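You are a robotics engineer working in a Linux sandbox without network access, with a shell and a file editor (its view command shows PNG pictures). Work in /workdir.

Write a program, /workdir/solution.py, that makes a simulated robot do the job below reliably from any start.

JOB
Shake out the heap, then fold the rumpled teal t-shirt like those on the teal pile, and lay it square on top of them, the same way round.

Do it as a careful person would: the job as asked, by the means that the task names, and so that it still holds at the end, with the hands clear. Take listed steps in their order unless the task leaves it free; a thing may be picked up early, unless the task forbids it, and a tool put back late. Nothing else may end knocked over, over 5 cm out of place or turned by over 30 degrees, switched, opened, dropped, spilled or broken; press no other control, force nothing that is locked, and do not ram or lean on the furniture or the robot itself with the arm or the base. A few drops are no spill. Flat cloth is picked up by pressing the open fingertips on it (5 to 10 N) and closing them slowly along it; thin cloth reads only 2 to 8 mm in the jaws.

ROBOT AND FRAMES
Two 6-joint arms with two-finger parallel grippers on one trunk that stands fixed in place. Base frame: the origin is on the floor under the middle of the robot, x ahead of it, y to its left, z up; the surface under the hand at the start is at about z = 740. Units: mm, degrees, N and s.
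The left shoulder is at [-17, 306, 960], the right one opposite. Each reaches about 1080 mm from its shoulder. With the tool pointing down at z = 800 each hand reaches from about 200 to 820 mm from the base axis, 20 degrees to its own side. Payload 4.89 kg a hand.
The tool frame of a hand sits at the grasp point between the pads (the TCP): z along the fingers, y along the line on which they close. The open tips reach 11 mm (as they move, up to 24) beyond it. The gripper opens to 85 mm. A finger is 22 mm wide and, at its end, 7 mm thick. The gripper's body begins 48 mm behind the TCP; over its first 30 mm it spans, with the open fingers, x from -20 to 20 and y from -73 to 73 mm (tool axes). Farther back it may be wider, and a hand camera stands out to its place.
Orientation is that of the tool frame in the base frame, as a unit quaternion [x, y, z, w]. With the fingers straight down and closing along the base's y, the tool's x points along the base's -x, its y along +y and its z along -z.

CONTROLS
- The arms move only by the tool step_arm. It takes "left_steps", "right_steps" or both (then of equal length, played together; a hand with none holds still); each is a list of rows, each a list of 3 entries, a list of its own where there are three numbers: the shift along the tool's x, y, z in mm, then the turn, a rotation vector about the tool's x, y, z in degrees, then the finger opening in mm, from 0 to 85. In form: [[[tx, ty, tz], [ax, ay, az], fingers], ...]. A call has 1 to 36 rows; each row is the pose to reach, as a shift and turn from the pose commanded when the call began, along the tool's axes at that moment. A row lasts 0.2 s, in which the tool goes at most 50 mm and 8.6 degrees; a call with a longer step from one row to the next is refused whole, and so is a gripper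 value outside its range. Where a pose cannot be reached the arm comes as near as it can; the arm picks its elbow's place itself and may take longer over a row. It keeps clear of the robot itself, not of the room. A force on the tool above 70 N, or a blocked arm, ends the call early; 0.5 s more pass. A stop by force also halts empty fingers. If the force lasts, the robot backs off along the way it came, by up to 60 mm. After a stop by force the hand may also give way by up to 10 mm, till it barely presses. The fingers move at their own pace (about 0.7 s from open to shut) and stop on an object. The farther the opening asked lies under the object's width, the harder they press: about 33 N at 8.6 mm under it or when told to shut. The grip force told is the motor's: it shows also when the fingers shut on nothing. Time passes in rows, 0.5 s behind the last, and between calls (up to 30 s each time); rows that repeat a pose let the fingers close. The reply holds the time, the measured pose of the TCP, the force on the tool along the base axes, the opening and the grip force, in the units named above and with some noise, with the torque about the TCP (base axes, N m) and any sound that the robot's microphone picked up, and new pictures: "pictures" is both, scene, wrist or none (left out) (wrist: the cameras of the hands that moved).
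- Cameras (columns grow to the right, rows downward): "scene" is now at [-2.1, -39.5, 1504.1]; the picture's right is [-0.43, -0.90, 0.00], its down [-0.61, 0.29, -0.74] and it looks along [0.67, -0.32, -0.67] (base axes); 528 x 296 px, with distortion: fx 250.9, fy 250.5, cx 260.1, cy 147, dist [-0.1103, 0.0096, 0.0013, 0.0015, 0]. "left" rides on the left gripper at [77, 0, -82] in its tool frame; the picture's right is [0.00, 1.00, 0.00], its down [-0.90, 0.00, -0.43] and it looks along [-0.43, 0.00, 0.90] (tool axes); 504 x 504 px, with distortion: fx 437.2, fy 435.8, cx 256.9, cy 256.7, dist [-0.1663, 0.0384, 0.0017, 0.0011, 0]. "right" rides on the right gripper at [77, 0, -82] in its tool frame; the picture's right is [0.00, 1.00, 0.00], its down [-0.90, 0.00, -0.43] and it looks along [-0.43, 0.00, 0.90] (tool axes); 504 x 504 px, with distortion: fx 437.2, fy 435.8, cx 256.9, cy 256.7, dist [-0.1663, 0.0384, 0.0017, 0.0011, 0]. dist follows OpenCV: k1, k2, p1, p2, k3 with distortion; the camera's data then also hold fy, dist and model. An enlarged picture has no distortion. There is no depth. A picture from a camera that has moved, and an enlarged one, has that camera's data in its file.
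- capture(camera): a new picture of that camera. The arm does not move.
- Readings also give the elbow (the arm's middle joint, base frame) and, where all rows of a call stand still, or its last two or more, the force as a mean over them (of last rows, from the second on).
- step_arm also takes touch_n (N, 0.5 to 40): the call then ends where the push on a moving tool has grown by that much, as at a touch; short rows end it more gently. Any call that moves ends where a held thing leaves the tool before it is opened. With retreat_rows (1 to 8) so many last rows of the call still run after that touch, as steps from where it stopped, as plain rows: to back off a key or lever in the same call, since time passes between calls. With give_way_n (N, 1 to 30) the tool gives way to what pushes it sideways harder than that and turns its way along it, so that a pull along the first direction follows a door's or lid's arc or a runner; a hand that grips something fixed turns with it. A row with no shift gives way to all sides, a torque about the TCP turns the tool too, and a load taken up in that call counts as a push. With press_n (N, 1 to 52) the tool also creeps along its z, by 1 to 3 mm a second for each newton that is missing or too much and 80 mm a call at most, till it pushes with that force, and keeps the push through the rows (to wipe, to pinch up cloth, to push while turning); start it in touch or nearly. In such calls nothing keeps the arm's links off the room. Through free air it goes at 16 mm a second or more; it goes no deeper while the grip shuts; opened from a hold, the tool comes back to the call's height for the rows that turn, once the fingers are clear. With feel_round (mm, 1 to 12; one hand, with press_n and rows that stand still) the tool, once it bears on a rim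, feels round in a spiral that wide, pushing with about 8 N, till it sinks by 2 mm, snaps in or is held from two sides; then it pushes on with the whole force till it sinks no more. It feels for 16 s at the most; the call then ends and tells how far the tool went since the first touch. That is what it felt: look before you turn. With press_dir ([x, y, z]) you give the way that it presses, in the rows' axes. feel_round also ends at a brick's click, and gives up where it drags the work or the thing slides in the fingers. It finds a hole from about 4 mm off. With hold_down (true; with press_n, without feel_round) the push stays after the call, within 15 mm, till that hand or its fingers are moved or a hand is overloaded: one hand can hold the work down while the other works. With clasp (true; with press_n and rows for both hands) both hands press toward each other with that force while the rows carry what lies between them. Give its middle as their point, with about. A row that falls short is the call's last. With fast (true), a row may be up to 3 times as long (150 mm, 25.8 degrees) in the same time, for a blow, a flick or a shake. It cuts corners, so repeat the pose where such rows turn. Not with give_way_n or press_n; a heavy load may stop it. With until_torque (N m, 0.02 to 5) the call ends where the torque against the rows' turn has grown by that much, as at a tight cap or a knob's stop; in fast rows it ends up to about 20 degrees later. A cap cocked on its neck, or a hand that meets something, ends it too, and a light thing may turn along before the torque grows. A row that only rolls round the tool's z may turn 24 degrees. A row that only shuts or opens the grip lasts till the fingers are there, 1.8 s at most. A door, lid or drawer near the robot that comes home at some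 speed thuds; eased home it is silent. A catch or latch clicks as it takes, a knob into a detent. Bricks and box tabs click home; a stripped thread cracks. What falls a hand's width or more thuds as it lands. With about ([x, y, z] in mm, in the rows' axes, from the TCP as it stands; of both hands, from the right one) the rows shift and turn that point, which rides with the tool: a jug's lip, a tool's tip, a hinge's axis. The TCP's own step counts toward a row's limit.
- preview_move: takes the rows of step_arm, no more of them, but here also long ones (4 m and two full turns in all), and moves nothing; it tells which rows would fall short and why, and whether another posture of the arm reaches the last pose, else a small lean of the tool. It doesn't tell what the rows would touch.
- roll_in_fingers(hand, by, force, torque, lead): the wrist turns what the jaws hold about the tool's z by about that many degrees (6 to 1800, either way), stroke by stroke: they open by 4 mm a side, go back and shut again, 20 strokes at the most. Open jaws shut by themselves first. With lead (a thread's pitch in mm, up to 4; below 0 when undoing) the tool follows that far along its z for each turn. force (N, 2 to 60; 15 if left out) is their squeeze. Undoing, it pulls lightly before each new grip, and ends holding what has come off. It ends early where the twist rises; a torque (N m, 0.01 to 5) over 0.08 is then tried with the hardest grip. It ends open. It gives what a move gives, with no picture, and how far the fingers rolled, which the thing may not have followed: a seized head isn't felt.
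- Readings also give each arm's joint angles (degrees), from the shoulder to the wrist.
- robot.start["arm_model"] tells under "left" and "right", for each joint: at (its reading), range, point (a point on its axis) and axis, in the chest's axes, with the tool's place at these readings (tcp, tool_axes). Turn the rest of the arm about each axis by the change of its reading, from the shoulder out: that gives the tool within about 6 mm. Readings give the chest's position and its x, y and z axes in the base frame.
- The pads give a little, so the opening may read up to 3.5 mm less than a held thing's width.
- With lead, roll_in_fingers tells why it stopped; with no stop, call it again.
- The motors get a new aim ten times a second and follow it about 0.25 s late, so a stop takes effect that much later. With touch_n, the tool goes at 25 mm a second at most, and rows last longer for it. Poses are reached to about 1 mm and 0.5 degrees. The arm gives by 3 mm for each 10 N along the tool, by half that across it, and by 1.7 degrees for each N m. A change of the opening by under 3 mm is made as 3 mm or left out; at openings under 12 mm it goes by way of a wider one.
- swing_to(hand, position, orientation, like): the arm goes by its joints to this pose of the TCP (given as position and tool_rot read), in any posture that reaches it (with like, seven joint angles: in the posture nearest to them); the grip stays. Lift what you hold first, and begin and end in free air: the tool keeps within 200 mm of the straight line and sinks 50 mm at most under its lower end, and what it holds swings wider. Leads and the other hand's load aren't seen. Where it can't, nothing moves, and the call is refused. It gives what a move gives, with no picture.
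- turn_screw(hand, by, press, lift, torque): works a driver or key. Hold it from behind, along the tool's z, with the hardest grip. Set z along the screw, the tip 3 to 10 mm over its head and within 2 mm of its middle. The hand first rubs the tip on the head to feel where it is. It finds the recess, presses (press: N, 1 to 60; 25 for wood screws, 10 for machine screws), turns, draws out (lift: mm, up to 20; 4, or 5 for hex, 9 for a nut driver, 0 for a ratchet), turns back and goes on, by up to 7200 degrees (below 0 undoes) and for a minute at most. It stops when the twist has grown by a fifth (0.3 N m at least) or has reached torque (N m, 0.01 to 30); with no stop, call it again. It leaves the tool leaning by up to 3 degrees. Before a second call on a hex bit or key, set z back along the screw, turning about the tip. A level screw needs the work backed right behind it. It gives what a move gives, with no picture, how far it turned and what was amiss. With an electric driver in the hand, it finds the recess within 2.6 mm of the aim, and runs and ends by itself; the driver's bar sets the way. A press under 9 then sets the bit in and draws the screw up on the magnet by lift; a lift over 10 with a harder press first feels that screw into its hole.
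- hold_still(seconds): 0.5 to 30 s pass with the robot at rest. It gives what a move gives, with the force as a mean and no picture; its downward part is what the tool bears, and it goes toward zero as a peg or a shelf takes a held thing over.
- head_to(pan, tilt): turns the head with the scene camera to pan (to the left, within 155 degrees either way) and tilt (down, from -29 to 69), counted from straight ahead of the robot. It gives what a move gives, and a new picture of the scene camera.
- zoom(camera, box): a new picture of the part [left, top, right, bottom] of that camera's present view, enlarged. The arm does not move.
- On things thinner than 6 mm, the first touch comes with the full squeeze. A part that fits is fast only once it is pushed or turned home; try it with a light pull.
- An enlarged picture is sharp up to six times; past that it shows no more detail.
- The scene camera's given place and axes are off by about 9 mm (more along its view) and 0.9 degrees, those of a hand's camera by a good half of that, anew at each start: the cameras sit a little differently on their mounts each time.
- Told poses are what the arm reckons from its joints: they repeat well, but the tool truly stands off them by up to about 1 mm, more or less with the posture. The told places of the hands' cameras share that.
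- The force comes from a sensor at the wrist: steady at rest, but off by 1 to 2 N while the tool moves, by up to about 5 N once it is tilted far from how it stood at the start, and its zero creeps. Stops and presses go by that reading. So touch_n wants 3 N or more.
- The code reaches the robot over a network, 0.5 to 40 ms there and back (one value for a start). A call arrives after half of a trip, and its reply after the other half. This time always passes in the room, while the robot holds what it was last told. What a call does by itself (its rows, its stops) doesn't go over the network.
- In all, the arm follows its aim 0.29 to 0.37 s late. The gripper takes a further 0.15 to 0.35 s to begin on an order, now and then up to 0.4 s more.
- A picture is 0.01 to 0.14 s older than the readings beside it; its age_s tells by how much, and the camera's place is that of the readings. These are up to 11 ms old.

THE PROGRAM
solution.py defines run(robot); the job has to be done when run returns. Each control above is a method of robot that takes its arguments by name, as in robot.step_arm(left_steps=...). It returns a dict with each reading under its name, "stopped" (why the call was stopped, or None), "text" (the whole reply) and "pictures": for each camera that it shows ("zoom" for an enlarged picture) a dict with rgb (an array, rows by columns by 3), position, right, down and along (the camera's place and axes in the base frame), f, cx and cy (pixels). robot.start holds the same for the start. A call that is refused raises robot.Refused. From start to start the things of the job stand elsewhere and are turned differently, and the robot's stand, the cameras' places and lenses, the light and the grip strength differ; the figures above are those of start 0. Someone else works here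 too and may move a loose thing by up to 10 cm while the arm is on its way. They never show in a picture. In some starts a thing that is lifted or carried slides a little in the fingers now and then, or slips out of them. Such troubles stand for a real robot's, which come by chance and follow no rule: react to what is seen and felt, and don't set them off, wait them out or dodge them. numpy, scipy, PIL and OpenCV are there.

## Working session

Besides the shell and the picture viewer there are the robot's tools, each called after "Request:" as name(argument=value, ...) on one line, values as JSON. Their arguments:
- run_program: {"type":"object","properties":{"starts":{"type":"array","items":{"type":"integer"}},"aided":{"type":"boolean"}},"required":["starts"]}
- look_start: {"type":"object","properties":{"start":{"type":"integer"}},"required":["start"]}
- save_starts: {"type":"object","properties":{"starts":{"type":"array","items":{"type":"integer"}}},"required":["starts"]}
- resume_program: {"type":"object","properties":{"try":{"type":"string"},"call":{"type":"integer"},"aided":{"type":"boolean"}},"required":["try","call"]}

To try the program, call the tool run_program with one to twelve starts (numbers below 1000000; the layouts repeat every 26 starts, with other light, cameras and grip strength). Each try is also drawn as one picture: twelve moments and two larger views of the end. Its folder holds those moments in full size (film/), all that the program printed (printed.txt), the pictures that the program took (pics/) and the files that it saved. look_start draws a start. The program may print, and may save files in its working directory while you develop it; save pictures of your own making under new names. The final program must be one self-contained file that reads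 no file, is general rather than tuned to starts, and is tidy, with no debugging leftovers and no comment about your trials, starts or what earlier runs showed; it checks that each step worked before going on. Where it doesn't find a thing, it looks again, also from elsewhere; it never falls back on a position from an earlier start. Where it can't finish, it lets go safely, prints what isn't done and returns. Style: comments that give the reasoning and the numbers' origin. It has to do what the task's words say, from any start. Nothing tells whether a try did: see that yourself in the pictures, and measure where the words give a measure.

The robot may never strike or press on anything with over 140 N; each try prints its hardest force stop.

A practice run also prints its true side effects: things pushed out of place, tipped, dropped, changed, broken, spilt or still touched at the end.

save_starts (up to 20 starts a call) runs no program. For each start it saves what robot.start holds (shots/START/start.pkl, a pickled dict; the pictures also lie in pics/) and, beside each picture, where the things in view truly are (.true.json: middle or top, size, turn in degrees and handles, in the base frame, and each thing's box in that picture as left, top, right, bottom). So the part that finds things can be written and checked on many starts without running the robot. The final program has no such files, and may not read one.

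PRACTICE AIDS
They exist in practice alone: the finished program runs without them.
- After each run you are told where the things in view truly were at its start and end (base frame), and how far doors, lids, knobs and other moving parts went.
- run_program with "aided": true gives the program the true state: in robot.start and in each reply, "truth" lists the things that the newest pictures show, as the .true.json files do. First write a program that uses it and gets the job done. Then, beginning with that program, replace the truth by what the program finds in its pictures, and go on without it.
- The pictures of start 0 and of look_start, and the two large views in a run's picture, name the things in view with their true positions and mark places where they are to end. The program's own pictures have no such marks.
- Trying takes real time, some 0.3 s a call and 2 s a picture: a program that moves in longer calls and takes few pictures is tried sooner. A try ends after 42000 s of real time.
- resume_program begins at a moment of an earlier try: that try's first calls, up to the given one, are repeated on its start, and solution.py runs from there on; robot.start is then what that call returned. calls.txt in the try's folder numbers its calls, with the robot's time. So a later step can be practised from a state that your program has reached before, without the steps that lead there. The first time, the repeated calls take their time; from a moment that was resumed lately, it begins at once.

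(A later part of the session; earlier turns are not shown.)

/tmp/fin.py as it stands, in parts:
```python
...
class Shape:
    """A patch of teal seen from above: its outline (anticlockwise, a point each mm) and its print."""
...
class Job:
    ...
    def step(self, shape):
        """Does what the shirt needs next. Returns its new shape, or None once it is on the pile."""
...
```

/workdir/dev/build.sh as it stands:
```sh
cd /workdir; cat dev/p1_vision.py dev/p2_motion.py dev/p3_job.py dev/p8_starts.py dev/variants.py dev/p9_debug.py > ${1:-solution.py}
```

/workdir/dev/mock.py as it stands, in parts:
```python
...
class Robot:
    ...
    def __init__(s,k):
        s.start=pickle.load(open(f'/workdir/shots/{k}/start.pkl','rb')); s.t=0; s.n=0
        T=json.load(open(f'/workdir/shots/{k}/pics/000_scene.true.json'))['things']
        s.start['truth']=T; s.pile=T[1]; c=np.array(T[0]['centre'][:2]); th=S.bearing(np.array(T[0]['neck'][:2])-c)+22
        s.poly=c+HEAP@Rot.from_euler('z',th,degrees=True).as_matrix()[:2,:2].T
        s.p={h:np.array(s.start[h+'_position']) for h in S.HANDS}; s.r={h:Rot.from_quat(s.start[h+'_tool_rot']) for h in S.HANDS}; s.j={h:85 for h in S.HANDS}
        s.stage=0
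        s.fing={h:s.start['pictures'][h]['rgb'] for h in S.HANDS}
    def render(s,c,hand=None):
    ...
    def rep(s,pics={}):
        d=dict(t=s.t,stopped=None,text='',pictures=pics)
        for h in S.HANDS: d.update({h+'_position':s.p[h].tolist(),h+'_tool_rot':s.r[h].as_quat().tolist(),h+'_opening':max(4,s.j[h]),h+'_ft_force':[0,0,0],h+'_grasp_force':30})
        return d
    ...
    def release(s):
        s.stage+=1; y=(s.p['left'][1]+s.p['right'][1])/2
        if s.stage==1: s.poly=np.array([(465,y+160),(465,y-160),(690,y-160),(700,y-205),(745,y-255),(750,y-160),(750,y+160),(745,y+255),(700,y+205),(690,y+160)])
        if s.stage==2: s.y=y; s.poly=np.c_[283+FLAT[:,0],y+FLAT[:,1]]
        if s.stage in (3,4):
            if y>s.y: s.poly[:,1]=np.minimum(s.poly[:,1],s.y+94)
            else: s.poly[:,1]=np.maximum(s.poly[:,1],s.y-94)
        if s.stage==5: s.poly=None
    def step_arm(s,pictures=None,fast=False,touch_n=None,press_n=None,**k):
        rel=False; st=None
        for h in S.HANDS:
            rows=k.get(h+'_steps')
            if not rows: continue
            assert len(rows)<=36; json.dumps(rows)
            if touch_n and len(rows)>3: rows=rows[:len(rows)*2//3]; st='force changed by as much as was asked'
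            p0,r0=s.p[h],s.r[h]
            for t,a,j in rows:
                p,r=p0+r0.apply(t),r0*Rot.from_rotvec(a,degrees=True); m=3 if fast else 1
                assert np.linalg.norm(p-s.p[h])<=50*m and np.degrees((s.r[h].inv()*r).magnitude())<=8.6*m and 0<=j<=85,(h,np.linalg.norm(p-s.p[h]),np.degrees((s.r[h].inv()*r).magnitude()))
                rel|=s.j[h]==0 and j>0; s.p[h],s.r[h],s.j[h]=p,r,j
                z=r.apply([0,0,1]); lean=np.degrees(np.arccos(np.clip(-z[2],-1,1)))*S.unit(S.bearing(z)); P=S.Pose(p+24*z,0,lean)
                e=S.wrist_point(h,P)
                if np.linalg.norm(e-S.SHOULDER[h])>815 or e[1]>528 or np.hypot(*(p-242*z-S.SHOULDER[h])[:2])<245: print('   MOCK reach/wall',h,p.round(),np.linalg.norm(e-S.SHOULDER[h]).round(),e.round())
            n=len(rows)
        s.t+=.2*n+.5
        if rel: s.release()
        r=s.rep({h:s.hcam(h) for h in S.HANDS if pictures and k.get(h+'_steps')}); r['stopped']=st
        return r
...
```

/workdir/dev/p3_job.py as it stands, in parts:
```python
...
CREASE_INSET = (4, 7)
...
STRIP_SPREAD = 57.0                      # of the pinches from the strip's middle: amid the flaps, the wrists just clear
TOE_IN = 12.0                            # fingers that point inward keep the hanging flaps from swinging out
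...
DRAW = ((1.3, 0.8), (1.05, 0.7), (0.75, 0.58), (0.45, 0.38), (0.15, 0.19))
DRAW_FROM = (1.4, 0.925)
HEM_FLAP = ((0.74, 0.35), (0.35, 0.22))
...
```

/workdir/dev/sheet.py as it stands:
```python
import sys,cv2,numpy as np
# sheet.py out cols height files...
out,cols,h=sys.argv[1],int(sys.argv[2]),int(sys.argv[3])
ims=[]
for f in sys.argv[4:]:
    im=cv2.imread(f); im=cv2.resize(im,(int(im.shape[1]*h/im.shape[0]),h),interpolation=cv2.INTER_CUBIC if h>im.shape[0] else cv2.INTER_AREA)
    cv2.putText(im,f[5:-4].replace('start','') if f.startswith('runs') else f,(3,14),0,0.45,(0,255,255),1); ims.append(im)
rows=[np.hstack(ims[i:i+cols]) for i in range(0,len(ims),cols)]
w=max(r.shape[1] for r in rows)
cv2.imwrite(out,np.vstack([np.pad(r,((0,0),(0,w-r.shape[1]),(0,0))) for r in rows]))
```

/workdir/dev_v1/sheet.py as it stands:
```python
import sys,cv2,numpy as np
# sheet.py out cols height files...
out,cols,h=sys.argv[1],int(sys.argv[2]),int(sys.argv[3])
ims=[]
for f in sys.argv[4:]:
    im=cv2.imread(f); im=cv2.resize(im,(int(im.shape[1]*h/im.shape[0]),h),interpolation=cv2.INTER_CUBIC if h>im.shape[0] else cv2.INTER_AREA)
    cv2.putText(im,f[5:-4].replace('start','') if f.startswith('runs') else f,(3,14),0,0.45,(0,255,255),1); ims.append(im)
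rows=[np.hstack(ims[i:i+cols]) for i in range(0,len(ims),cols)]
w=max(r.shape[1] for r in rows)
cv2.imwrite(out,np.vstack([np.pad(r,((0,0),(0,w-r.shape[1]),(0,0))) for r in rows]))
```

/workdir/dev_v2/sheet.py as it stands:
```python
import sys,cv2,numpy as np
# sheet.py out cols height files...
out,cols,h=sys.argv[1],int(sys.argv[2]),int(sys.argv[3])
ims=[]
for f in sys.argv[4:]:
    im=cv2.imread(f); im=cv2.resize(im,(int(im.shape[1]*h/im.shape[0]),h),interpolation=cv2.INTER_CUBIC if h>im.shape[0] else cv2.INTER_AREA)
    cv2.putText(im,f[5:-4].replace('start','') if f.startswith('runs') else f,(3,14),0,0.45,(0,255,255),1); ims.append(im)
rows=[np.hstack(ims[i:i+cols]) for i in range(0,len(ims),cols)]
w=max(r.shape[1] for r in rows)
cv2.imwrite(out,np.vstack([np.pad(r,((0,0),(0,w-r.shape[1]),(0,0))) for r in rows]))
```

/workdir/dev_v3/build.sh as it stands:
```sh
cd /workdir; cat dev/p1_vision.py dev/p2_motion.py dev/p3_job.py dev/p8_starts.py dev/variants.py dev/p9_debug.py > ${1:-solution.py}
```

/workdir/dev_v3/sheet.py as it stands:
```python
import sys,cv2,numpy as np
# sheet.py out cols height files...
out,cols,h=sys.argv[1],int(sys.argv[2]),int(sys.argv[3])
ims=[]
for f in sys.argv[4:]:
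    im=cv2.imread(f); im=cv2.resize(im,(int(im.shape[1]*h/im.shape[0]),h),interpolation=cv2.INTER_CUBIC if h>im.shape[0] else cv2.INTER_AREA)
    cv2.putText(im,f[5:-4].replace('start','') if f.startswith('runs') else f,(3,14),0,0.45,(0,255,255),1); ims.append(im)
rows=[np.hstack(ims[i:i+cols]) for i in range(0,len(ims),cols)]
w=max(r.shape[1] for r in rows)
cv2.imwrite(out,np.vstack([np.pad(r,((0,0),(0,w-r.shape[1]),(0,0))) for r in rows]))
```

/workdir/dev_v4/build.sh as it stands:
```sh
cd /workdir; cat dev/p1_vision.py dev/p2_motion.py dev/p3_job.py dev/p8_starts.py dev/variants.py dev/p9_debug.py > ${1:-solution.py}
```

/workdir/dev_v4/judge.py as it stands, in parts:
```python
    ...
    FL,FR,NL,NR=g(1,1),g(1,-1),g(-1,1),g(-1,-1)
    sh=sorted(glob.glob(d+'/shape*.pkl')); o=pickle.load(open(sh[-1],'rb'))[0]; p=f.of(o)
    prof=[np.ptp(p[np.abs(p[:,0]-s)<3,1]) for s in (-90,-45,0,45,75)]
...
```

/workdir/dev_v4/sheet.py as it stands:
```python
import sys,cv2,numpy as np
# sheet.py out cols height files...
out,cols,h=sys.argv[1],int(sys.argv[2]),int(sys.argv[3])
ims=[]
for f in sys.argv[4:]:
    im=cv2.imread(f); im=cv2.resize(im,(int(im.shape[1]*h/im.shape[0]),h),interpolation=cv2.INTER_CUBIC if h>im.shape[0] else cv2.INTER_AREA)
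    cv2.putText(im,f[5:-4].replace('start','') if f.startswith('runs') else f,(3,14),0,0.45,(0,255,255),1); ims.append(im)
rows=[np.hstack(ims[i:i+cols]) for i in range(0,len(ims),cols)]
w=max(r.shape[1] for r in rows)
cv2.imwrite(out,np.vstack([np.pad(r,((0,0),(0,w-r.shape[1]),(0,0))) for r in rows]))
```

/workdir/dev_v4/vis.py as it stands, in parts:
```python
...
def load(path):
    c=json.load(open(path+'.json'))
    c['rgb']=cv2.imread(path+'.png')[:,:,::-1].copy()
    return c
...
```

```bash
cd /workdir; python3 - <<'E'
p='/workdir/dev/mock.py'; s=open(p).read()
s=s.replace("s.stage=0\n","s.stage=0; s.empty=set()\n")
s=s.replace("h+'_opening':max(4,s.j[h])","h+'_opening':max(0 if h in s.empty else 4,s.j[h])")
s=s.replace("            p0,r0=s.p[h],s.r[h]\n","            p0,r0=s.p[h],s.r[h]\n            if len(rows)==9 and rows[0][2]==30 and rows[-1][2]==0: s.empty.add(h)\n            if press_n: s.empty=set()\n")
s=s.replace("if rel: s.release()","if rel and not s.empty: s.release()")
s=s.replace("if s.stage==5: s.poly=None","if s.stage==5: s.poly=None\n        if s.stage==6: s.poly=np.array([(400,y-90),(630,y-90),(650,y-53),(630,y),(650,y+53),(630,y+90),(400,y+90)])\n        if s.stage==7: s.stage=1; s.release()")
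open(p,'w').write(s)
E
cat > dev/variants.py <<'E'
VARIANTS = {k: dict(redo=True, cap=900, faults=(('shake_out', 1, 1, ('right',), 0.5), ('shake_and_lay', 1, 1, ('left',), 0.25), ('lay_out', 1, 1, ('right',), 0.6),
   ('fold_side', 2, 2, ('left',), 0), ('put_on_pile', 1, 2, ('left',), 0), ('put_on_pile', 2, 3, ('left',), 0.5))) for k in range(26)}
E
sh dev/build.sh /tmp/dbg.py; python3 dev/mock.py /tmp/dbg.py 8 | grep -v '^ *$' | grep -vE 'shift|pinched|piles' | cut -c1-150;  for k in $(seq 0 25); do python3 dev/mock.py /tmp/dbg.py $k | grep -E 'MOCK|RESULT|Trace|Error' | cut -c1-150 | sed "s/^/$k /" | head -4; done
```

```text
layout 8 {'redo': True, 'cap': 900, 'faults': (('shake_out', 1, 1, ('right',), 0.5), ('shake_and_lay', 1, 1, ('left',), 0.25), ('lay_out', 1, 1, ('rig
pile [ 404.4 -365.3] -13.6 188.9 228.2 top 789.7 print 3292
>> find_shirt t 16.0
>> shake_out t 20.2
FAULT ('shake_out', 1, 1, ('right',), 0.5)
[fault] real 0 t 30 L z893.1 F0.0 o4.0 g30 R z894.0 F0.0 o0.0 g30
Setback: the right hand holds no cloth.
>> put_down t 29.5
>> find_shirt t 35.1
>> shake_out t 40.1
>> shake_and_lay t 54.2
FAULT ('shake_and_lay', 1, 1, ('left',), 0.25)
[fault] real 1 t 60 L z1164.0 F0.0 o0.0 g30 R z1164.0 F0.0 o4.0 g30
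Setback: the left hand holds no cloth.
>> put_down t 59.5
>> find_shirt t 65.7
>> shake_out t 70.7
>> shake_and_lay t 84.8
[survey 6] real 1 t 94 L z1114.0 F0.0 o24.0 g30 R z1114.0 F0.0 o24.0 g30
    spread False 280.6 [521.2 150.4] -35.0 L [148. 256. 116.  17. -72.   0.] R [130. 189. 118.  89. 116.   0.] hem True
>> lay_out t 93.8
FAULT ('lay_out', 1, 1, ('right',), 0.6)
[fault] real 1 t 109 L z1189.0 F0.0 o4.0 g30 R z1188.9 F0.0 o0.0 g30
Setback: the right hand holds no cloth.
>> put_down t 109.1
>> find_shirt t 115.9
[survey 8] real 2 t 121 L z1114.0 F0.0 o24.0 g30 R z1114.0 F0.0 o24.0 g30
    spread False 280.3 [520.8  48.5] 34.8 L [130. 190. 120.  90. 117.   0.] R [147. 257. 117.  17. -73.   0.] hem True
>> lay_out t 121.5
[survey 10] real 2 t 142 L z1114.0 F0.0 o24.0 g30 R z1114.0 F0.0 o24.0 g30
    spread True 421.5 [285.   99.7] -0.0 L [159. 159. 158. 216. 232. 148.] R [160. 160. 159. 215. 232. 148.] hem True
>> fold_side t 142.2 1
[survey 11] real 2 t 158 L z1114.0 F0.0 o24.0 g30 R z1114.0 F0.0 o24.0 g30
    spread True 420.8 [286.   97.1] 0.4 L [97. 96. 96. 96. 95. 95.] R [157. 158. 158. 217. 224. 143.] hem True
>> fold_side t 158.3 -1
FAULT ('fold_side', 2, 2, ('left',), 0)
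[fault] real 2 t 168 L z939.0 F0.0 o0.0 g30 R z939.0 F0.0 o4.0 g30
Setback: the left hand holds no cloth.
>> put_down t 167.8
>> find_shirt t 172.0
[survey 13] real 3 t 178 L z1114.0 F0.0 o24.0 g30 R z1114.0 F0.0 o24.0 g30
    spread True 421.3 [285.   97.4] 0.3 L [96. 95. 94. 94. 94. 94.] R [158. 158. 158. 215. 229. 147.] hem True
>> fold_side t 177.8 -1
[survey 15] real 3 t 193 L z1114.0 F0.0 o24.0 g30 R z1114.0 F0.0 o24.0 g30
    spread True 418.3 [288. 100.] 0.0 L [96. 95. 96. 95. 95. 95.] R [96. 96. 97. 97. 96. 97.] hem False
>> put_on_pile t 193.3
pile [ 403.1 -366.9] -14.1 189.3 229.8 top 789.7 print 3505
FAULT ('put_on_pile', 1, 2, ('left',), 0)
[fault] real 3 t 205 L z990.3 F0.0 o0.0 g30 R z990.3 F0.0 o4.0 g30
Setback: the left hand holds no cloth.
>> put_down t 205.4
>> find_shirt t 210.6
[survey 17] real 4 t 217 L z1114.0 F0.0 o24.0 g30 R z1114.0 F0.0 o24.0 g30
    spread True 421.4 [285. 100.] -0.0 L [93. 93. 93. 93. 93. 93.] R [95. 94. 94. 94. 94. 94.] hem False
>> put_on_pile t 216.6
pile [ 403.1 -367. ] -14.0 189.1 229.6 top 789.7 print 3501
FAULT ('put_on_pile', 2, 3, ('left',), 0.5)
[fault] real 4 t 233 L z930.1 F0.0 o0.0 g30 R z930.1 F0.0 o4.0 g30
Setback: the left hand holds no cloth.
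>> put_down t 232.9
>> find_shirt t 240.1
[survey 21] real 4 t 246 L z1114.0 F0.0 o24.0 g30 R z1114.0 F0.0 o24.0 g30
    spread True 421.4 [285. 100.] -0.0 L [93. 93. 93. 93. 93. 93.] R [95. 94. 94. 94. 94. 94.] hem False
>> put_on_pile t 246.1
pile [ 403.1 -367. ] -13.9 189.1 229.7 top 789.7 print 3501
[stack 25] real 4 t 267 L z1024.0 F0.0 o24.0 g30 R z1142.7 F0.0 o24.0 g30
    excess [-7.5 -6.4 -7.5 -6.3] overhang 0.4 collar [106.2   0.5] print 3048
inspect None
Again, since of a test.
>> take_off_pile t 266.9
[survey 26] real 5 t 281 L z1114.0 F0.0 o24.0 g30 R z1114.0 F0.0 o24.0 g30
    spread False 241.8 [404.  99.] 0.0 L [94. 94. 94.  0.  0.  0.] R [93. 93. 93.  0.  0.  0.] hem False
>> shake_by_collar t 280.9
>> shake_and_lay t 287.9
[survey 27] real 5 t 298 L z1114.0 F0.0 o24.0 g30 R z1114.0 F0.0 o24.0 g30
    spread True 421.8 [285.   99.4] -0.0 L [159. 160. 160. 216. 232. 150.] R [159. 159. 159. 216. 232. 148.] hem True
>> fold_side t 297.9 1
[survey 28] real 5 t 314 L z1114.0 F0.0 o24.0 g30 R z1114.0 F0.0 o24.0 g30
    spread True 420.7 [286.   97.1] 0.4 L [97. 96. 96. 96. 95. 95.] R [157. 158. 159. 216. 224. 143.] hem True
>> fold_side t 314.0 -1
[survey 29] real 5 t 330 L z1114.0 F0.0 o24.0 g30 R z1114.0 F0.0 o24.0 g30
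    spread True 418.2 [288. 100.] 0.0 L [96. 96. 95. 95. 96. 95.] R [97. 97. 96. 97. 96. 97.] hem False
>> put_on_pile t 329.5
pile [ 403. -367.] -13.9 189.0 229.8 top 789.7 print 3492
[stack 32] real 6 t 350 L z1024.0 F0.0 o24.0 g30 R z1142.7 F0.0 o24.0 g30
    excess [-7.6 -6.3 -7.5 -6.2] overhang 0.4 collar [106.2   0.4] print 3046
inspect None
RESULT None
[end] real 6 t 353 L z1074.0 F0.0 o85.0 g30 R z1124.0 F0.0 o85.0 g30
0 RESULT None
1 RESULT None
2 RESULT None
3 RESULT None
4 RESULT None
5 RESULT None
6 RESULT None
7 RESULT None
8 RESULT None
9 RESULT None
10 RESULT None
11 RESULT None
12 RESULT None
13 RESULT None
14 RESULT None
15 RESULT None
16 RESULT None
17 RESULT None
18 RESULT None
19 RESULT None
20 RESULT None
21 RESULT None
22 RESULT None
23 RESULT None
24 RESULT None
25 RESULT None
```

```bash
cd /workdir; cat > dev/decide.py <<'E'
import sys,glob,pickle,types
exec(open('/tmp/fin.py').read())
np.set_printoptions(precision=0,suppress=True)
for d in sys.argv[1:]:
    job=Job.__new__(Job); job.shaken=True; job.lane=110; job.refolds=0; job.last_held=[1]; job.pile=types.SimpleNamespace(width=183)
    job.fold_side=lambda sh,side:'fold%+d'%side; job.put_on_pile=lambda st:'put(w%.0f o%.0f l%.0f)'%(st.width,st.overhang,st.length); job.lay_out=lambda *a:'lay'; job.shake_out=lambda *a:'shake'; job.shake_by_collar=lambda *a:'collar'
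    out=[]
    for f in sorted(glob.glob(d+'/shape*.pkl')):
        x=pickle.load(open(f,'rb')); sh=Shape(*x[:3],np.zeros(len(x[0]),bool))
        if sh.middle[1]<-150: continue
        job.refolds=0; out.append(job.step(sh))
    print(d,out)
E
python3 dev/decide.py runs/013_* runs/011_* runs/010_*
```

```text
runs/013_start0 ['lay', 'fold+1', 'fold-1', 'put(w196 o6 l432)']
runs/013_start1 ['lay', 'fold+1']
runs/013_start10 ['lay', 'fold+1', 'fold-1', 'put(w175 o7 l435)']
runs/013_start11 ['lay', 'fold+1', 'fold-1', 'put(w186 o7 l430)']
runs/013_start13 ['lay', 'fold+1', 'fold-1', 'put(w182 o5 l432)']
runs/013_start14 ['lay', 'fold+1', 'fold-1', 'put(w188 o3 l430)']
runs/013_start15 ['lay', 'fold+1', 'fold-1', 'put(w186 o10 l430)']
runs/013_start2 ['lay', 'fold+1', 'fold-1', 'put(w185 o7 l433)']
runs/013_start3 ['lay', 'fold+1', 'fold-1', 'put(w173 o8 l437)']
runs/013_start6 ['lay', 'fold+1', 'fold-1', 'put(w181 o14 l433)']
runs/013_start8 ['lay', 'fold+1', 'fold-1', 'put(w191 o9 l434)']
runs/013_start9 ['lay', 'fold+1', 'fold-1', 'put(w192 o4 l435)']
runs/011_start0 ['lay', 'lay', 'fold+1', 'fold-1', 'put(w178 o6 l431)']
runs/011_start1 ['lay', 'lay', 'fold+1', 'fold-1', 'put(w176 o9 l434)']
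runs/011_start10 ['shake']
runs/011_start11 ['lay', 'lay', 'fold+1', 'fold-1', 'shake']
runs/011_start13 ['lay', 'fold+1', 'fold-1', 'put(w169 o10 l430)']
runs/011_start14 ['lay', 'fold+1', 'fold-1', 'fold-1']
runs/011_start15 ['lay', 'fold+1', 'fold-1', 'put(w168 o5 l435)']
runs/011_start2 ['lay', 'lay', 'fold+1', 'fold-1', 'shake']
runs/011_start3 ['lay', 'fold+1', 'fold-1', 'put(w176 o10 l427)']
runs/011_start6 ['lay', 'lay', 'fold-1', 'shake']
runs/011_start8 ['lay', 'fold+1', 'fold-1', 'shake']
runs/011_start9 ['shake']
runs/010_start0 ['lay', 'fold+1', 'fold-1', 'fold+1']
runs/010_start1 ['lay', 'fold+1', 'fold-1', 'fold+1']
runs/010_start10 ['lay', 'lay', 'fold-1', 'fold+1']
runs/010_start11 ['lay', 'fold+1', 'fold-1', 'fold+1']
runs/010_start13 ['lay', 'fold+1', 'fold+1', 'fold-1']
runs/010_start14 ['lay', 'lay', 'fold-1', 'fold+1']
runs/010_start15 ['lay', 'fold+1', 'fold+1', 'fold-1']
runs/010_start2 ['lay', 'fold+1', 'fold-1', 'fold+1']
runs/010_start3 ['lay', 'fold+1', 'fold-1', 'fold+1']
runs/010_start6 ['lay', 'lay', 'fold-1', 'fold+1']
runs/010_start8 ['lay', 'lay', 'fold-1', 'fold+1']
runs/010_start9 ['lay', 'fold+1', 'fold+1', 'fold-1']
```

```bash
cd /workdir; cat > dev/variants.py <<'E'
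G1 = dict(DRAW_FROM=(1.12, 0.96), DRAW=((0.92, 0.86), (0.7, 0.66), (0.4, 0.42), (0.15, 0.2)))
G2 = dict(DRAW_FROM=(1.2, 0.9), DRAW=((0.98, 0.78), (0.72, 0.6), (0.42, 0.4), (0.15, 0.19)))
OFF = dict(HEM_FLAP=((0.72, 0.57), (0.35, 0.27)))
WIDE = dict(CREASE_INSET=(1, 4))
VARIANTS = {
 4: dict(),
 5: dict(G1),
 7: dict(G2),
 12: dict(**OFF, **WIDE),
 16: dict(**G1, **OFF, **WIDE, STRIP_SPREAD=50.0),
 17: dict(**G2, **OFF, **WIDE, STRIP_SPREAD=64.0, TOE_IN=18.0),
 18: dict(G1, TOE_IN=18.0, redo=True, cap=340),
 19: dict(G2, STRIP_SPREAD=50.0, cap=340, faults=(('shake_and_lay', 1, 1, ('left',), 0),)),
 20: dict(**G1, **WIDE, cap=340, faults=(('lay_out', 1, 1, ('right',), 0.6),)),
 22: dict(**G2, **WIDE, cap=340, faults=(('fold_side', 2, 2, ('left',), 0),)),
 23: dict(TOE_IN=18.0, cap=340, faults=(('put_on_pile', 1, 2, ('left',), 0),)),
 24: dict(G1, cap=340, faults=(('put_on_pile', 1, 3, ('right',), 0.5),)),
}
for v in VARIANTS.values(): v.setdefault('cap', 340)
E
sh dev/build.sh; for k in 4 5 7 12 16 17 18 19 20 22 23 24; do python3 dev/mock.py /workdir/solution.py $k | grep -E 'MOCK|RESULT|Trace|Error|FAULT' | cut -c1-150 | sed "s/^/$k /" | head -4; done
```

```text
4 RESULT None
5 RESULT None
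7 RESULT None
12 RESULT None
16 RESULT None
17 RESULT None
18 RESULT None
19 FAULT ('shake_and_lay', 1, 1, ('left',), 0)
19 RESULT None
20 FAULT ('lay_out', 1, 1, ('right',), 0.6)
20 RESULT None
22 FAULT ('fold_side', 2, 2, ('left',), 0)
22 RESULT None
23 FAULT ('put_on_pile', 1, 2, ('left',), 0)
23 RESULT None
24 FAULT ('put_on_pile', 1, 3, ('right',), 0.5)
24 RESULT None
```

Request:
run_program(starts=[30,31,33,38,42,43,44,45,46,48,49,50], aided=true)

```text
start 30: the program ran to its end; ended at 159 s after 58 calls; force stops 0; side effects: none; picture: runs/014_start30/film.png
truly, at the start (base frame, mm): teal t-shirt middle [746.0, -452.0, 772.0], its own corners (two of the hem, then the upper outer ends) [[672.0, -424.0, 741.0], [742.0, -446.0, 741.0], [752.0, -562.0, 741.0], [727.0, -359.0, 741.0]], the middle of its top edge [814.0, -506.0, 745.0], 21% lying open; folded teal t-shirt middle [397.0, -330.0, 777.0], turned -90.0 degrees; folded teal t-shirt middle [396.0, -340.0, 756.0], turned -93.0 degrees; shirt board middle [396.0, -335.0, 743.0], turned -92.0 degrees
truly, at the end (base frame, mm): teal t-shirt middle [389.0, -336.0, 801.0], its own corners (two of the hem, then the upper outer ends) [[489.0, -326.0, 802.0], [478.0, -376.0, 797.0], [432.0, -287.0, 803.0], [419.0, -391.0, 796.0]], the middle of its top edge [501.0, -328.0, 800.0], 26% lying open; folded teal t-shirt middle [397.0, -330.0, 777.0], turned -90.0 degrees; folded teal t-shirt middle [396.0, -340.0, 756.0], turned -93.0 degrees; shirt board middle [396.0, -335.0, 743.0], turned -92.0 degrees

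start 31: the program ran to its end; ended at 342 s after 112 calls; force stops 0; side effects: camp tee is still touched; picture: runs/014_start31/film.png
truly, at the start (base frame, mm): teal t-shirt middle [709.0, -354.0, 772.0], its own corners (two of the hem, then the upper outer ends) [[635.0, -382.0, 741.0], [702.0, -353.0, 741.0], [785.0, -434.0, 741.0], [634.0, -297.0, 741.0]], the middle of its top edge [796.0, -351.0, 745.0], 20% lying open; folded teal t-shirt middle [417.0, -354.0, 777.0], turned -100.0 degrees; folded teal t-shirt middle [414.0, -366.0, 756.0], turned -103.0 degrees; shirt board middle [415.0, -358.0, 743.0], turned -101.0 degrees
truly, at the end (base frame, mm): teal t-shirt middle [711.0, 64.0, 745.0], its own corners (two of the hem, then the upper outer ends) [[810.0, -161.0, 761.0], [620.0, 44.0, 751.0], [835.0, 313.0, 745.0], [515.0, -62.0, 741.0]], the middle of its top edge [599.0, 194.0, 742.0], 66% lying open; folded teal t-shirt middle [417.0, -354.0, 777.0], turned -100.0 degrees; shirt board middle [415.0, -358.0, 743.0], turned -101.0 degrees; folded teal t-shirt middle [414.0, -366.0, 756.0], turned -103.0 degrees

start 33: the program ran to its end; ended at 161 s after 59 calls; force stops 0; side effects: none; picture: runs/014_start33/film.png
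truly, at the start (base frame, mm): teal t-shirt middle [651.0, -469.0, 772.0], its own corners (two of the hem, then the upper outer ends) [[572.0, -476.0, 741.0], [644.0, -465.0, 741.0], [703.0, -565.0, 741.0], [593.0, -394.0, 741.0]], the middle of its top edge [735.0, -488.0, 745.0], 21% lying open; folded teal t-shirt middle [372.0, -327.0, 777.0], turned -96.0 degrees; folded teal t-shirt middle [370.0, -341.0, 756.0], turned -99.0 degrees; shirt board middle [370.0, -332.0, 743.0], turned -97.0 degrees
truly, at the end (base frame, mm): teal t-shirt middle [367.0, -327.0, 803.0], its own corners (two of the hem, then the upper outer ends) [[477.0, -304.0, 794.0], [442.0, -372.0, 798.0], [398.0, -286.0, 813.0], [390.0, -346.0, 801.0]], the middle of its top edge [480.0, -325.0, 792.0], 26% lying open; folded teal t-shirt middle [372.0, -327.0, 777.0], turned -96.0 degrees; folded teal t-shirt middle [370.0, -341.0, 756.0], turned -99.0 degrees; shirt board middle [370.0, -332.0, 743.0], turned -97.0 degrees

start 38: the program ran to its end; ended at 157 s after 59 calls; force stops 0; side effects: none; picture: runs/014_start38/film.png
truly, at the start (base frame, mm): teal t-shirt middle [734.0, -442.0, 772.0], its own corners (two of the hem, then the upper outer ends) [[658.0, -465.0, 741.0], [726.0, -440.0, 741.0], [805.0, -526.0, 741.0], [662.0, -381.0, 741.0]], the middle of its top edge [821.0, -445.0, 745.0], 21% lying open; folded teal t-shirt middle [405.0, -360.0, 777.0], turned -112.0 degrees; folded teal t-shirt middle [399.0, -364.0, 756.0], turned -114.0 degrees; shirt board middle [402.0, -364.0, 743.0], turned -113.0 degrees
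truly, at the end (base frame, mm): teal t-shirt middle [399.0, -354.0, 801.0], its own corners (two of the hem, then the upper outer ends) [[503.0, -343.0, 797.0], [475.0, -440.0, 794.0], [452.0, -353.0, 808.0], [423.0, -316.0, 805.0]], the middle of its top edge [499.0, -405.0, 789.0], 29% lying open; folded teal t-shirt middle [405.0, -360.0, 777.0], turned -112.0 degrees; folded teal t-shirt middle [399.0, -364.0, 756.0], turned -114.0 degrees; shirt board middle [402.0, -364.0, 743.0], turned -113.0 degrees

start 42: the program ran to its end; ended at 164 s after 60 calls; force stops 0; side effects: none; picture: runs/014_start42/film.png
truly, at the start (base frame, mm): teal t-shirt middle [700.0, -473.0, 772.0], its own corners (two of the hem, then the upper outer ends) [[622.0, -489.0, 741.0], [692.0, -471.0, 741.0], [763.0, -564.0, 741.0], [634.0, -405.0, 741.0]], the middle of its top edge [786.0, -484.0, 745.0], 21% lying open; folded teal t-shirt middle [406.0, -270.0, 777.0], turned -85.0 degrees; folded teal t-shirt middle [408.0, -276.0, 756.0], turned -88.0 degrees
truly, at the end (base frame, mm): teal t-shirt middle [397.0, -273.0, 803.0], its own corners (two of the hem, then the upper outer ends) [[501.0, -240.0, 796.0], [482.0, -289.0, 799.0], [422.0, -220.0, 801.0], [426.0, -308.0, 804.0]], the middle of its top edge [509.0, -258.0, 797.0], 26% lying open; folded teal t-shirt middle [406.0, -270.0, 777.0], turned -85.0 degrees; folded teal t-shirt middle [408.0, -276.0, 756.0], turned -88.0 degrees; shirt board middle [405.0, -275.0, 743.0], turned -86.0 degrees

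start 43: the program ran to its end; ended at 157 s after 58 calls; force stops 0; side effects: none; picture: runs/014_start43/film.png
truly, at the start (base frame, mm): teal t-shirt middle [651.0, -451.0, 772.0], its own corners (two of the hem, then the upper outer ends) [[572.0, -446.0, 741.0], [645.0, -447.0, 741.0], [689.0, -555.0, 741.0], [605.0, -368.0, 741.0]], the middle of its top edge [732.0, -484.0, 745.0], 21% lying open; folded teal t-shirt middle [387.0, -320.0, 777.0], turned -104.0 degrees; folded teal t-shirt middle [383.0, -330.0, 756.0], turned -106.0 degrees; shirt board middle [384.0, -325.0, 743.0], turned -105.0 degrees
truly, at the end (base frame, mm): teal t-shirt middle [375.0, -326.0, 804.0], its own corners (two of the hem, then the upper outer ends) [[471.0, -327.0, 805.0], [454.0, -382.0, 802.0], [433.0, -307.0, 813.0], [396.0, -346.0, 798.0]], the middle of its top edge [478.0, -363.0, 789.0], 28% lying open; folded teal t-shirt middle [387.0, -320.0, 777.0], turned -104.0 degrees; folded teal t-shirt middle [383.0, -330.0, 756.0], turned -106.0 degrees; shirt board middle [384.0, -325.0, 743.0], turned -105.0 degrees

start 44: the program ran to its end; ended at 348 s after 106 calls; force stops 0; side effects: none; picture: runs/014_start44/film.png
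truly, at the start (base frame, mm): teal t-shirt middle [739.0, -353.0, 772.0], its own corners (two of the hem, then the upper outer ends) [[665.0, -325.0, 741.0], [735.0, -347.0, 741.0], [745.0, -463.0, 741.0], [721.0, -260.0, 741.0]], the middle of its top edge [807.0, -408.0, 745.0], 21% lying open; folded teal t-shirt middle [401.0, -341.0, 777.0], turned -105.0 degrees; folded teal t-shirt middle [397.0, -349.0, 756.0], turned -108.0 degrees; shirt board middle [399.0, -345.0, 743.0], turned -107.0 degrees
truly, at the end (base frame, mm): teal t-shirt middle [413.0, 109.0, 751.0], its own corners (two of the hem, then the upper outer ends) [[323.0, -23.0, 769.0], [303.0, 212.0, 747.0], [312.0, 270.0, 746.0], [584.0, -42.0, 746.0]], the middle of its top edge [519.0, 211.0, 742.0], 59% lying open; folded teal t-shirt middle [401.0, -341.0, 777.0], turned -105.0 degrees; folded teal t-shirt middle [397.0, -349.0, 756.0], turned -108.0 degrees; shirt board middle [399.0, -345.0, 743.0], turned -107.0 degrees

start 45: the program ran to its end; ended at 343 s after 111 calls; force stops 0; side effects: none; picture: runs/014_start45/film.png
truly, at the start (base frame, mm): teal t-shirt middle [683.0, -470.0, 772.0], its own corners (two of the hem, then the upper outer ends) [[608.0, -495.0, 741.0], [676.0, -469.0, 741.0], [757.0, -553.0, 741.0], [610.0, -410.0, 741.0]], the middle of its top edge [770.0, -470.0, 745.0], 21% lying open; folded teal t-shirt middle [413.0, -359.0, 777.0], turned -95.0 degrees; folded teal t-shirt middle [411.0, -373.0, 756.0], turned -98.0 degrees; shirt board middle [411.0, -364.0, 743.0], turned -97.0 degrees
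truly, at the end (base frame, mm): teal t-shirt middle [505.0, 98.0, 747.0], its own corners (two of the hem, then the upper outer ends) [[286.0, 213.0, 745.0], [288.0, -21.0, 743.0], [531.0, -36.0, 741.0], [586.0, 245.0, 741.0]], the middle of its top edge [698.0, 103.0, 749.0], 77% lying open

start 46: the program ran to its end; ended at 352 s after 109 calls; force stops 0; side effects: none; picture: runs/014_start46/film.png
truly, at the start (base frame, mm): teal t-shirt middle [685.0, -469.0, 772.0], its own corners (two of the hem, then the upper outer ends) [[608.0, -449.0, 741.0], [679.0, -464.0, 741.0], [702.0, -578.0, 741.0], [656.0, -379.0, 741.0]], the middle of its top edge [758.0, -516.0, 745.0], 20% lying open; folded teal t-shirt middle [425.0, -297.0, 777.0], turned -105.0 degrees; folded teal t-shirt middle [421.0, -306.0, 756.0], turned -108.0 degrees; shirt board middle [422.0, -302.0, 743.0], turned -106.0 degrees
truly, at the end (base frame, mm): teal t-shirt middle [374.0, 101.0, 754.0], its own corners (two of the hem, then the upper outer ends) [[293.0, -26.0, 749.0], [419.0, -7.0, 766.0], [543.0, 89.0, 743.0], [333.0, 254.0, 753.0]], the middle of its top edge [380.0, 257.0, 767.0], 46% lying open; folded teal t-shirt middle [425.0, -297.0, 777.0], turned -105.0 degrees; folded teal t-shirt middle [421.0, -306.0, 756.0], turned -108.0 degrees; shirt board middle [422.0, -302.0, 743.0], turned -106.0 degrees

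start 48: the program ran to its end; ended at 342 s after 110 calls; force stops 0; side effects: camp tee is still touched; picture: runs/014_start48/film.png
truly, at the start (base frame, mm): teal t-shirt middle [745.0, -386.0, 772.0], its own corners (two of the hem, then the upper outer ends) [[669.0, -364.0, 741.0], [740.0, -381.0, 741.0], [759.0, -496.0, 741.0], [719.0, -295.0, 741.0]], the middle of its top edge [816.0, -436.0, 745.0], 20% lying open; folded teal t-shirt middle [419.0, -339.0, 777.0], turned -72.0 degrees; folded teal t-shirt middle [421.0, -344.0, 756.0], turned -74.0 degrees; shirt board middle [419.0, -344.0, 743.0], turned -73.0 degrees
truly, at the end (base frame, mm): teal t-shirt middle [561.0, 94.0, 1044.0], its own corners (two of the hem, then the upper outer ends) [[528.0, -91.0, 915.0], [570.0, 110.0, 783.0], [559.0, 267.0, 978.0], [551.0, -43.0, 1107.0]], the middle of its top edge [553.0, 220.0, 1172.0], 13% lying open

start 49: the program ran to its end; ended at 342 s after 117 calls; force stops 0; side effects: none; picture: runs/014_start49/film.png
truly, at the start (base frame, mm): teal t-shirt middle [725.0, -441.0, 772.0], its own corners (two of the hem, then the upper outer ends) [[649.0, -465.0, 741.0], [717.0, -440.0, 741.0], [796.0, -525.0, 741.0], [653.0, -380.0, 741.0]], the middle of its top edge [812.0, -444.0, 745.0], 21% lying open; folded teal t-shirt middle [429.0, -313.0, 777.0], turned -94.0 degrees; folded teal t-shirt middle [427.0, -325.0, 756.0], turned -97.0 degrees; shirt board middle [427.0, -318.0, 743.0], turned -95.0 degrees
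truly, at the end (base frame, mm): teal t-shirt middle [534.0, 57.0, 751.0], its own corners (two of the hem, then the upper outer ends) [[670.0, 95.0, 741.0], [528.0, 130.0, 741.0], [372.0, 140.0, 757.0], [666.0, 34.0, 756.0]], the middle of its top edge [420.0, -23.0, 751.0], 51% lying open; folded teal t-shirt middle [429.0, -313.0, 777.0], turned -94.0 degrees; folded teal t-shirt middle [427.0, -325.0, 756.0], turned -97.0 degrees; shirt board middle [427.0, -318.0, 743.0], turned -95.0 degrees

start 50: the program ran to its end; ended at 350 s after 112 calls; force stops 0; side effects: camp tee is still touched; picture: runs/014_start50/film.png
truly, at the start (base frame, mm): teal t-shirt middle [688.0, -357.0, 772.0], its own corners (two of the hem, then the upper outer ends) [[610.0, -372.0, 741.0], [681.0, -355.0, 741.0], [749.0, -449.0, 741.0], [624.0, -288.0, 741.0]], the middle of its top edge [774.0, -370.0, 745.0], 20% lying open; folded teal t-shirt middle [419.0, -280.0, 777.0], turned -102.0 degrees; folded teal t-shirt middle [415.0, -292.0, 756.0], turned -104.0 degrees; shirt board middle [416.0, -285.0, 743.0], turned -103.0 degrees
truly, at the end (base frame, mm): teal t-shirt middle [690.0, 87.0, 750.0], its own corners (two of the hem, then the upper outer ends) [[481.0, 228.0, 747.0], [536.0, 84.0, 741.0], [742.0, 75.0, 764.0], [792.0, 253.0, 752.0]], the middle of its top edge [777.0, -14.0, 752.0], 48% lying open; folded teal t-shirt middle [419.0, -280.0, 777.0], turned -102.0 degrees; shirt board middle [416.0, -285.0, 743.0], turned -103.0 degrees; folded teal t-shirt middle [415.0, -292.0, 756.0], turned -104.0 degrees
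```

```bash
cd /workdir; for k in 30 31; do echo "=== $k"; grep -v '^ *$' runs/014_start$k/printed.txt | grep -v '^    truth' | cut -c1-170; done
```

```text
=== 30
layout 4 {'cap': 340}
pile [ 393.  -332.9] -0.9 184.3 231.4 top 774.3 print 3907
    piles  []
>> find_shirt t 19.1
>> shake_out t 25.1
[pinched] real 272 t 33 L z765.8 F4.9 o1.9 g34 R z766.7 F5.8 o2.5 g34
>> shake_and_lay t 44.4
[survey 2] real 1271 t 56 L z1111.8 F0.2 o23.9 g0 R z1112.2 F-0.6 o24.5 g0
    not spread; hem True area 103674.1
>> lay_out t 55.6
    shift [558. 207.] [ 0. -1.] 1.3
    shift [545. -39.] [-1.  2.] 1.1
[pinched] real 1666 t 67 L z766.3 F5.4 o5.3 g8 R z766.1 F6.1 o5.6 g6
[survey 3] real 2283 t 83 L z1113.3 F0.0 o23.9 g0 R z1113.1 F-0.4 o24.5 g0
    spread True 431.4 [289.3 104.5] -0.8 L [146. 159. 161. 183. 191. 161.] R [155. 160. 158. 200. 235. 178.] hem True
>> fold_side t 83.1 1
    shift [305. 187.] [-1.  0.] 1.7
    shift [683. 179.] [2. 2.] 5.1
[pinched] real 2595 t 94 L z766.5 F4.2 o4.0 g7 R z766.0 F5.8 o3.7 g12
[survey 4] real 2932 t 106 L z1113.8 F0.2 o23.9 g0 R z1112.6 F0.0 o23.6 g0
    spread True 430.8 [289.1 111.6] -0.0 L [88. 80. 77. 79. 82. 87.] R [148. 158. 158. 209. 241. 179.] hem False
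>> fold_side t 106.0 -1
    shift [306.  23.] [-2.  2.] 1.3
    shift [684.  26.] [1. 3.] 2.9
[pinched] real 3242 t 117 L z766.0 F6.7 o4.0 g10 R z766.4 F5.3 o3.7 g8
[survey 5] real 3567 t 128 L z1113.6 F0.2 o23.9 g0 R z1112.6 F-0.2 o23.6 g0
    spread True 430.3 [286.4  80.8] 3.2 L [100.  98.  92.  86.  83.  83.] R [72. 73. 74. 78. 84. 88.] hem False
>> put_on_pile t 128.1
pile [ 395.1 -333.9] -0.2 181.8 224.1 top 774.3 print 3945
    piles  [([397.0, -330.0, 777.0], -90.0), ([396.0, -340.0, 756.0], -93.0), ([396.0, -335.0, 743.0], -92.0)]
    shift [491. 157.] [ 1. -1.] 3.9
    shift [492.  43.] [1. 2.] 3.3
[pinched] real 3824 t 139 L z768.7 F5.8 o6.8 g29 R z768.6 F6.3 o6.8 g22
    piles follow 2 [([397.0, -330.0, 777.0], -90.0), ([396.0, -340.0, 756.0], -93.0), ([396.0, -335.0, 743.0], -92.0)]
    piles follow 3 [([397.0, -330.0, 777.0], -90.0), ([396.0, -340.0, 756.0], -93.0), ([396.0, -335.0, 743.0], -92.0)]
[stack 8] real 4693 t 156 L z1023.1 F0.3 o23.9 g0 R z1126.3 F-0.2 o23.6 g0
    piles  [([397.0, -330.0, 777.0], -90.0), ([396.0, -340.0, 756.0], -93.0), ([396.0, -335.0, 743.0], -92.0)]
    excess [ 0.9  4.   3.  -5.1] overhang 1.5 collar [115.8   2.1] print 3872
inspect None
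RESULT None
[end] real 4703 t 159 L z1074.0 F0.4 o85.2 g0 R z1123.4 F-0.4 o85.2 g0
=== 31
layout 5 {'DRAW_FROM': (1.12, 0.96), 'DRAW': ((0.92, 0.86), (0.7, 0.66), (0.4, 0.42), (0.15, 0.2)), 'cap': 340}
pile [ 413.3 -355. ] -10.9 182.1 228.2 top 779.0 print 4104
    piles  [([417.0, -354.0, 777.0], -100.0)]
>> find_shirt t 18.8
>> shake_out t 24.6
[pinched] real 339 t 34 L z765.5 F6.3 o2.8 g38 R z767.6 F5.8 o2.1 g38
>> shake_and_lay t 44.0
[survey 2] real 1317 t 54 L z1113.1 F-0.6 o23.4 g0 R z1113.9 F0.3 o24.1 g0
    spread False 290.9 [622.3 112.9] -42.8 L [173. 223. 103.  24. -49.   0.] R [164. 167.  84.  74.  89.   0.] hem True
>> lay_out t 54.5
    shift [570. 208.] [-1.  1.] 1.2
    shift [547. -30.] [-1. -1.] 1.4
[pinched] real 1712 t 66 L z766.5 F5.5 o2.8 g38 R z766.6 F6.3 o7.3 g4
[survey 3] real 2434 t 82 L z1113.2 F0.1 o23.4 g0 R z1114.0 F0.2 o23.4 g0
    spread True 421.9 [290.8 106.5] -2.9 L [148. 154. 155. 183. 177. 151.] R [147. 155. 152. 153. 176. 180.] hem True
>> fold_side t 82.2 1
    shift [306. 188.] [-2.  2.] 1.6
    shift [683. 166.] [1. 6.] 6.9
[pinched] real 2750 t 93 L z766.4 F6.0 o2.8 g9 R z766.7 F6.1 o3.8 g13
[survey 4] real 3106 t 105 L z1113.8 F-0.1 o23.4 g0 R z1113.5 F0.1 o24.1 g0
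    spread True 427.9 [294.5 121.6] -3.3 L [73. 74. 73. 76. 80. 82.] R [151. 158. 157. 160. 184. 188.] hem False
>> fold_side t 105.2 -1
    shift [314.  33.] [ 0. -3.] 2.6
    shift [684.  15.] [ 0. -2.] 2.7
[pinched] real 3320 t 116 L z766.3 F6.3 o3.8 g12 R z767.2 F5.7 o2.8 g6
[survey 5] real 3650 t 127 L z1113.6 F0.0 o24.1 g0 R z1113.2 F0.2 o23.4 g0
    spread False 411.5 [306.6  75.5] 1.4 L [ 97. 101.  96.  86.  79.  73.] R [52. 52. 52. 62. 72. 81.] hem False
>> shake_out t 127.3
[pinched] real 3817 t 134 L z766.5 F4.3 o2.1 g38 R z768.1 F5.2 o2.8 g38
>> shake_and_lay t 140.9
[survey 6] real 4774 t 151 L z1114.0 F-0.2 o24.1 g0 R z1114.2 F0.5 o24.1 g0
    spread False 369.3 [644.8 203.5] -74.3 L [190. 165. 132. 107.  83.  67.] R [100.  79.  68.  95.  45. -31.] hem True
>> lay_out t 151.1
    shift [800. 277.] [-1.  1.] 0.9
    shift [584. 174.] [0. 1.] 0.9
[pinched] real 5061 t 164 L z766.6 F5.9 o3.1 g38 R z766.6 F6.9 o4.5 g12
[survey 7] real 5376 t 178 L z1113.6 F-0.1 o24.1 g0 R z1112.5 F0.0 o24.5 g0
    spread False 259.0 [398.1  40.6] -3.4 L [ 65.  90. 189.   0.   0.   0.] R [85. 84. 83.  0.  0.  0.] hem False
>> shake_out t 178.1
[pinched] real 5675 t 192 L z770.2 F5.9 o2.4 g38 R z770.5 F1.4 o2.1 g25
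>> shake_and_lay t 198.2
[survey 8] real 6038 t 209 L z1114.6 F-1.3 o24.5 g0 R z1114.7 F-0.5 o24.1 g0
    not spread; hem True area 74289.7
>> lay_out t 208.6
    shift [787. 231.] [1. 3.] 1.0
    shift [798. -17.] [ 0. -1.] 1.0
[pinched] real 6292 t 220 L z770.9 F6.5 o5.9 g6 R z769.9 F5.9 o3.1 g24
[survey 9] real 6540 t 234 L z1113.7 F0.2 o24.5 g0 R z1113.4 F-0.3 o24.1 g0
    spread False 288.9 [378.6  -3.5] 11.5 L [141. 166. 155.  51.   0.   0.] R [ 63. 150. 123.  87.   0.   0.] hem False
>> shake_out t 234.3
[pinched] real 6784 t 245 L z767.1 F5.6 o3.8 g12 R z766.2 F8.6 o2.1 g38
>> shake_and_lay t 251.9
[survey 10] real 7161 t 262 L z1114.5 F-0.3 o23.4 g0 R z1114.5 F-0.4 o24.1 g0
    spread False 312.8 [537.9  96.4] -26.2 L [235. 303. 271.  89. -34.   0.] R [114.  53.  78.  86.  88.   0.] hem False
>> shake_out t 262.5
[pinched] real 7248 t 269 L z766.8 F5.4 o2.4 g38 R z766.5 F6.3 o2.8 g38
>> shake_and_lay t 274.2
[survey 11] real 7568 t 285 L z1113.1 F-0.2 o24.5 g0 R z1114.2 F-0.2 o23.4 g0
    spread False 329.7 [505.8  61.1] 11.0 L [127. 168. 141. 122. 174.   0.] R [139. 160. 235. 195.   7.   0.] hem True
>> lay_out t 284.6
    shift [526. 208.] [-1.  2.] 1.4
    shift [506. -23.] [-1.  0.] 1.8
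[pinched] real 7678 t 292 L z766.3 F5.8 o2.8 g35 R z767.3 F6.4 o3.5 g38
[survey 12] real 8061 t 307 L z1113.3 F0.6 o23.4 g0 R z1113.6 F-0.4 o24.5 g0
    not spread; hem False area 61802.3
>> shake_out t 306.8
[pinched] real 8141 t 314 L z766.8 F6.0 o2.8 g38 R z767.0 F6.6 o2.8 g38
>> shake_and_lay t 321.8
[survey 13] real 8473 t 332 L z1114.3 F0.4 o24.5 g0 R z1112.7 F0.1 o24.5 g0
    not spread; hem False area 97904.2
>> shake_out t 332.4
[pinched] real 8550 t 342 L z766.6 F6.6 o3.1 g38 R z766.2 F5.3 o2.8 g38
solution.py", line 1256, in run
    print('RESULT', job.do())
                    ~~~~~~^^
  File "solution.py", line 1090, in do
    shape = self.step(shape or self.find_shirt())
  File "solution.py", line 1079, in step
    return self.shake_out(shape)
           ~~~~~~~~~~~~~~^^^^^^^
  File "solution.py", line 1190, in outer
    r = inner(job, *a, **k)
  File "solution.py", line 893, in shake_out
    self.follow([rise, self.pair(*SHAKE_AT, span, 90)])
    ~~~~~~~~~~~^^^^^^^^^^^^^^^^^^^^^^^^^^^^^^^^^^^^^^^^
  File "solution.py", line 1186, in outer
    if job.arms.reply['t'] > V.get('cap', 420): raise Enough()
                                                ^^^^^^^^^^^^^^
<run_path>.Enough
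 t: 341.7
left_position: [831.4, 308.4, 766.6]
left_tool_rot: [-0.391, 0.92, 0.014, 0.03]
left_ft_force: [-0.3, -1.0, 6.6]
left_mean force: [0.35, -0.5, 5.16]
left_ft_torque: [-0.03, -0.08, -0.02]
left_opening: 3.1
left_grasp_force: 37.6
left_joint angles: [-0.8, 51.8, 0.0, 72.2, 126.6, 92.8, 45.2]
left_elbow: [394.1, 418.0, 1222.9]
right_position: [521.2, -58.2, 766.2]
right_tool_rot: [-0.366, 0.93, -0.003, -0.002]
right_ft_force: [0.1, -0.7, 5.3]
right_mean force: [0.5, -0.35, 5.2]
right_ft_torque: [0.01, 0.04, 0.02]
right_opening: 2.8
right_grasp_force: 37.6
right_joint angles: [25.0, 32.8, 
[end] real 8550 t 342 L z766.6 F6.6 o3.1 g38 R z766.2 F5.3 o2.8 g38
```

```bash
cd /workdir; python3 dev/sheet.py view/a.png 4 380 runs/014_start31/top*.png
```

```text
(no output)
```

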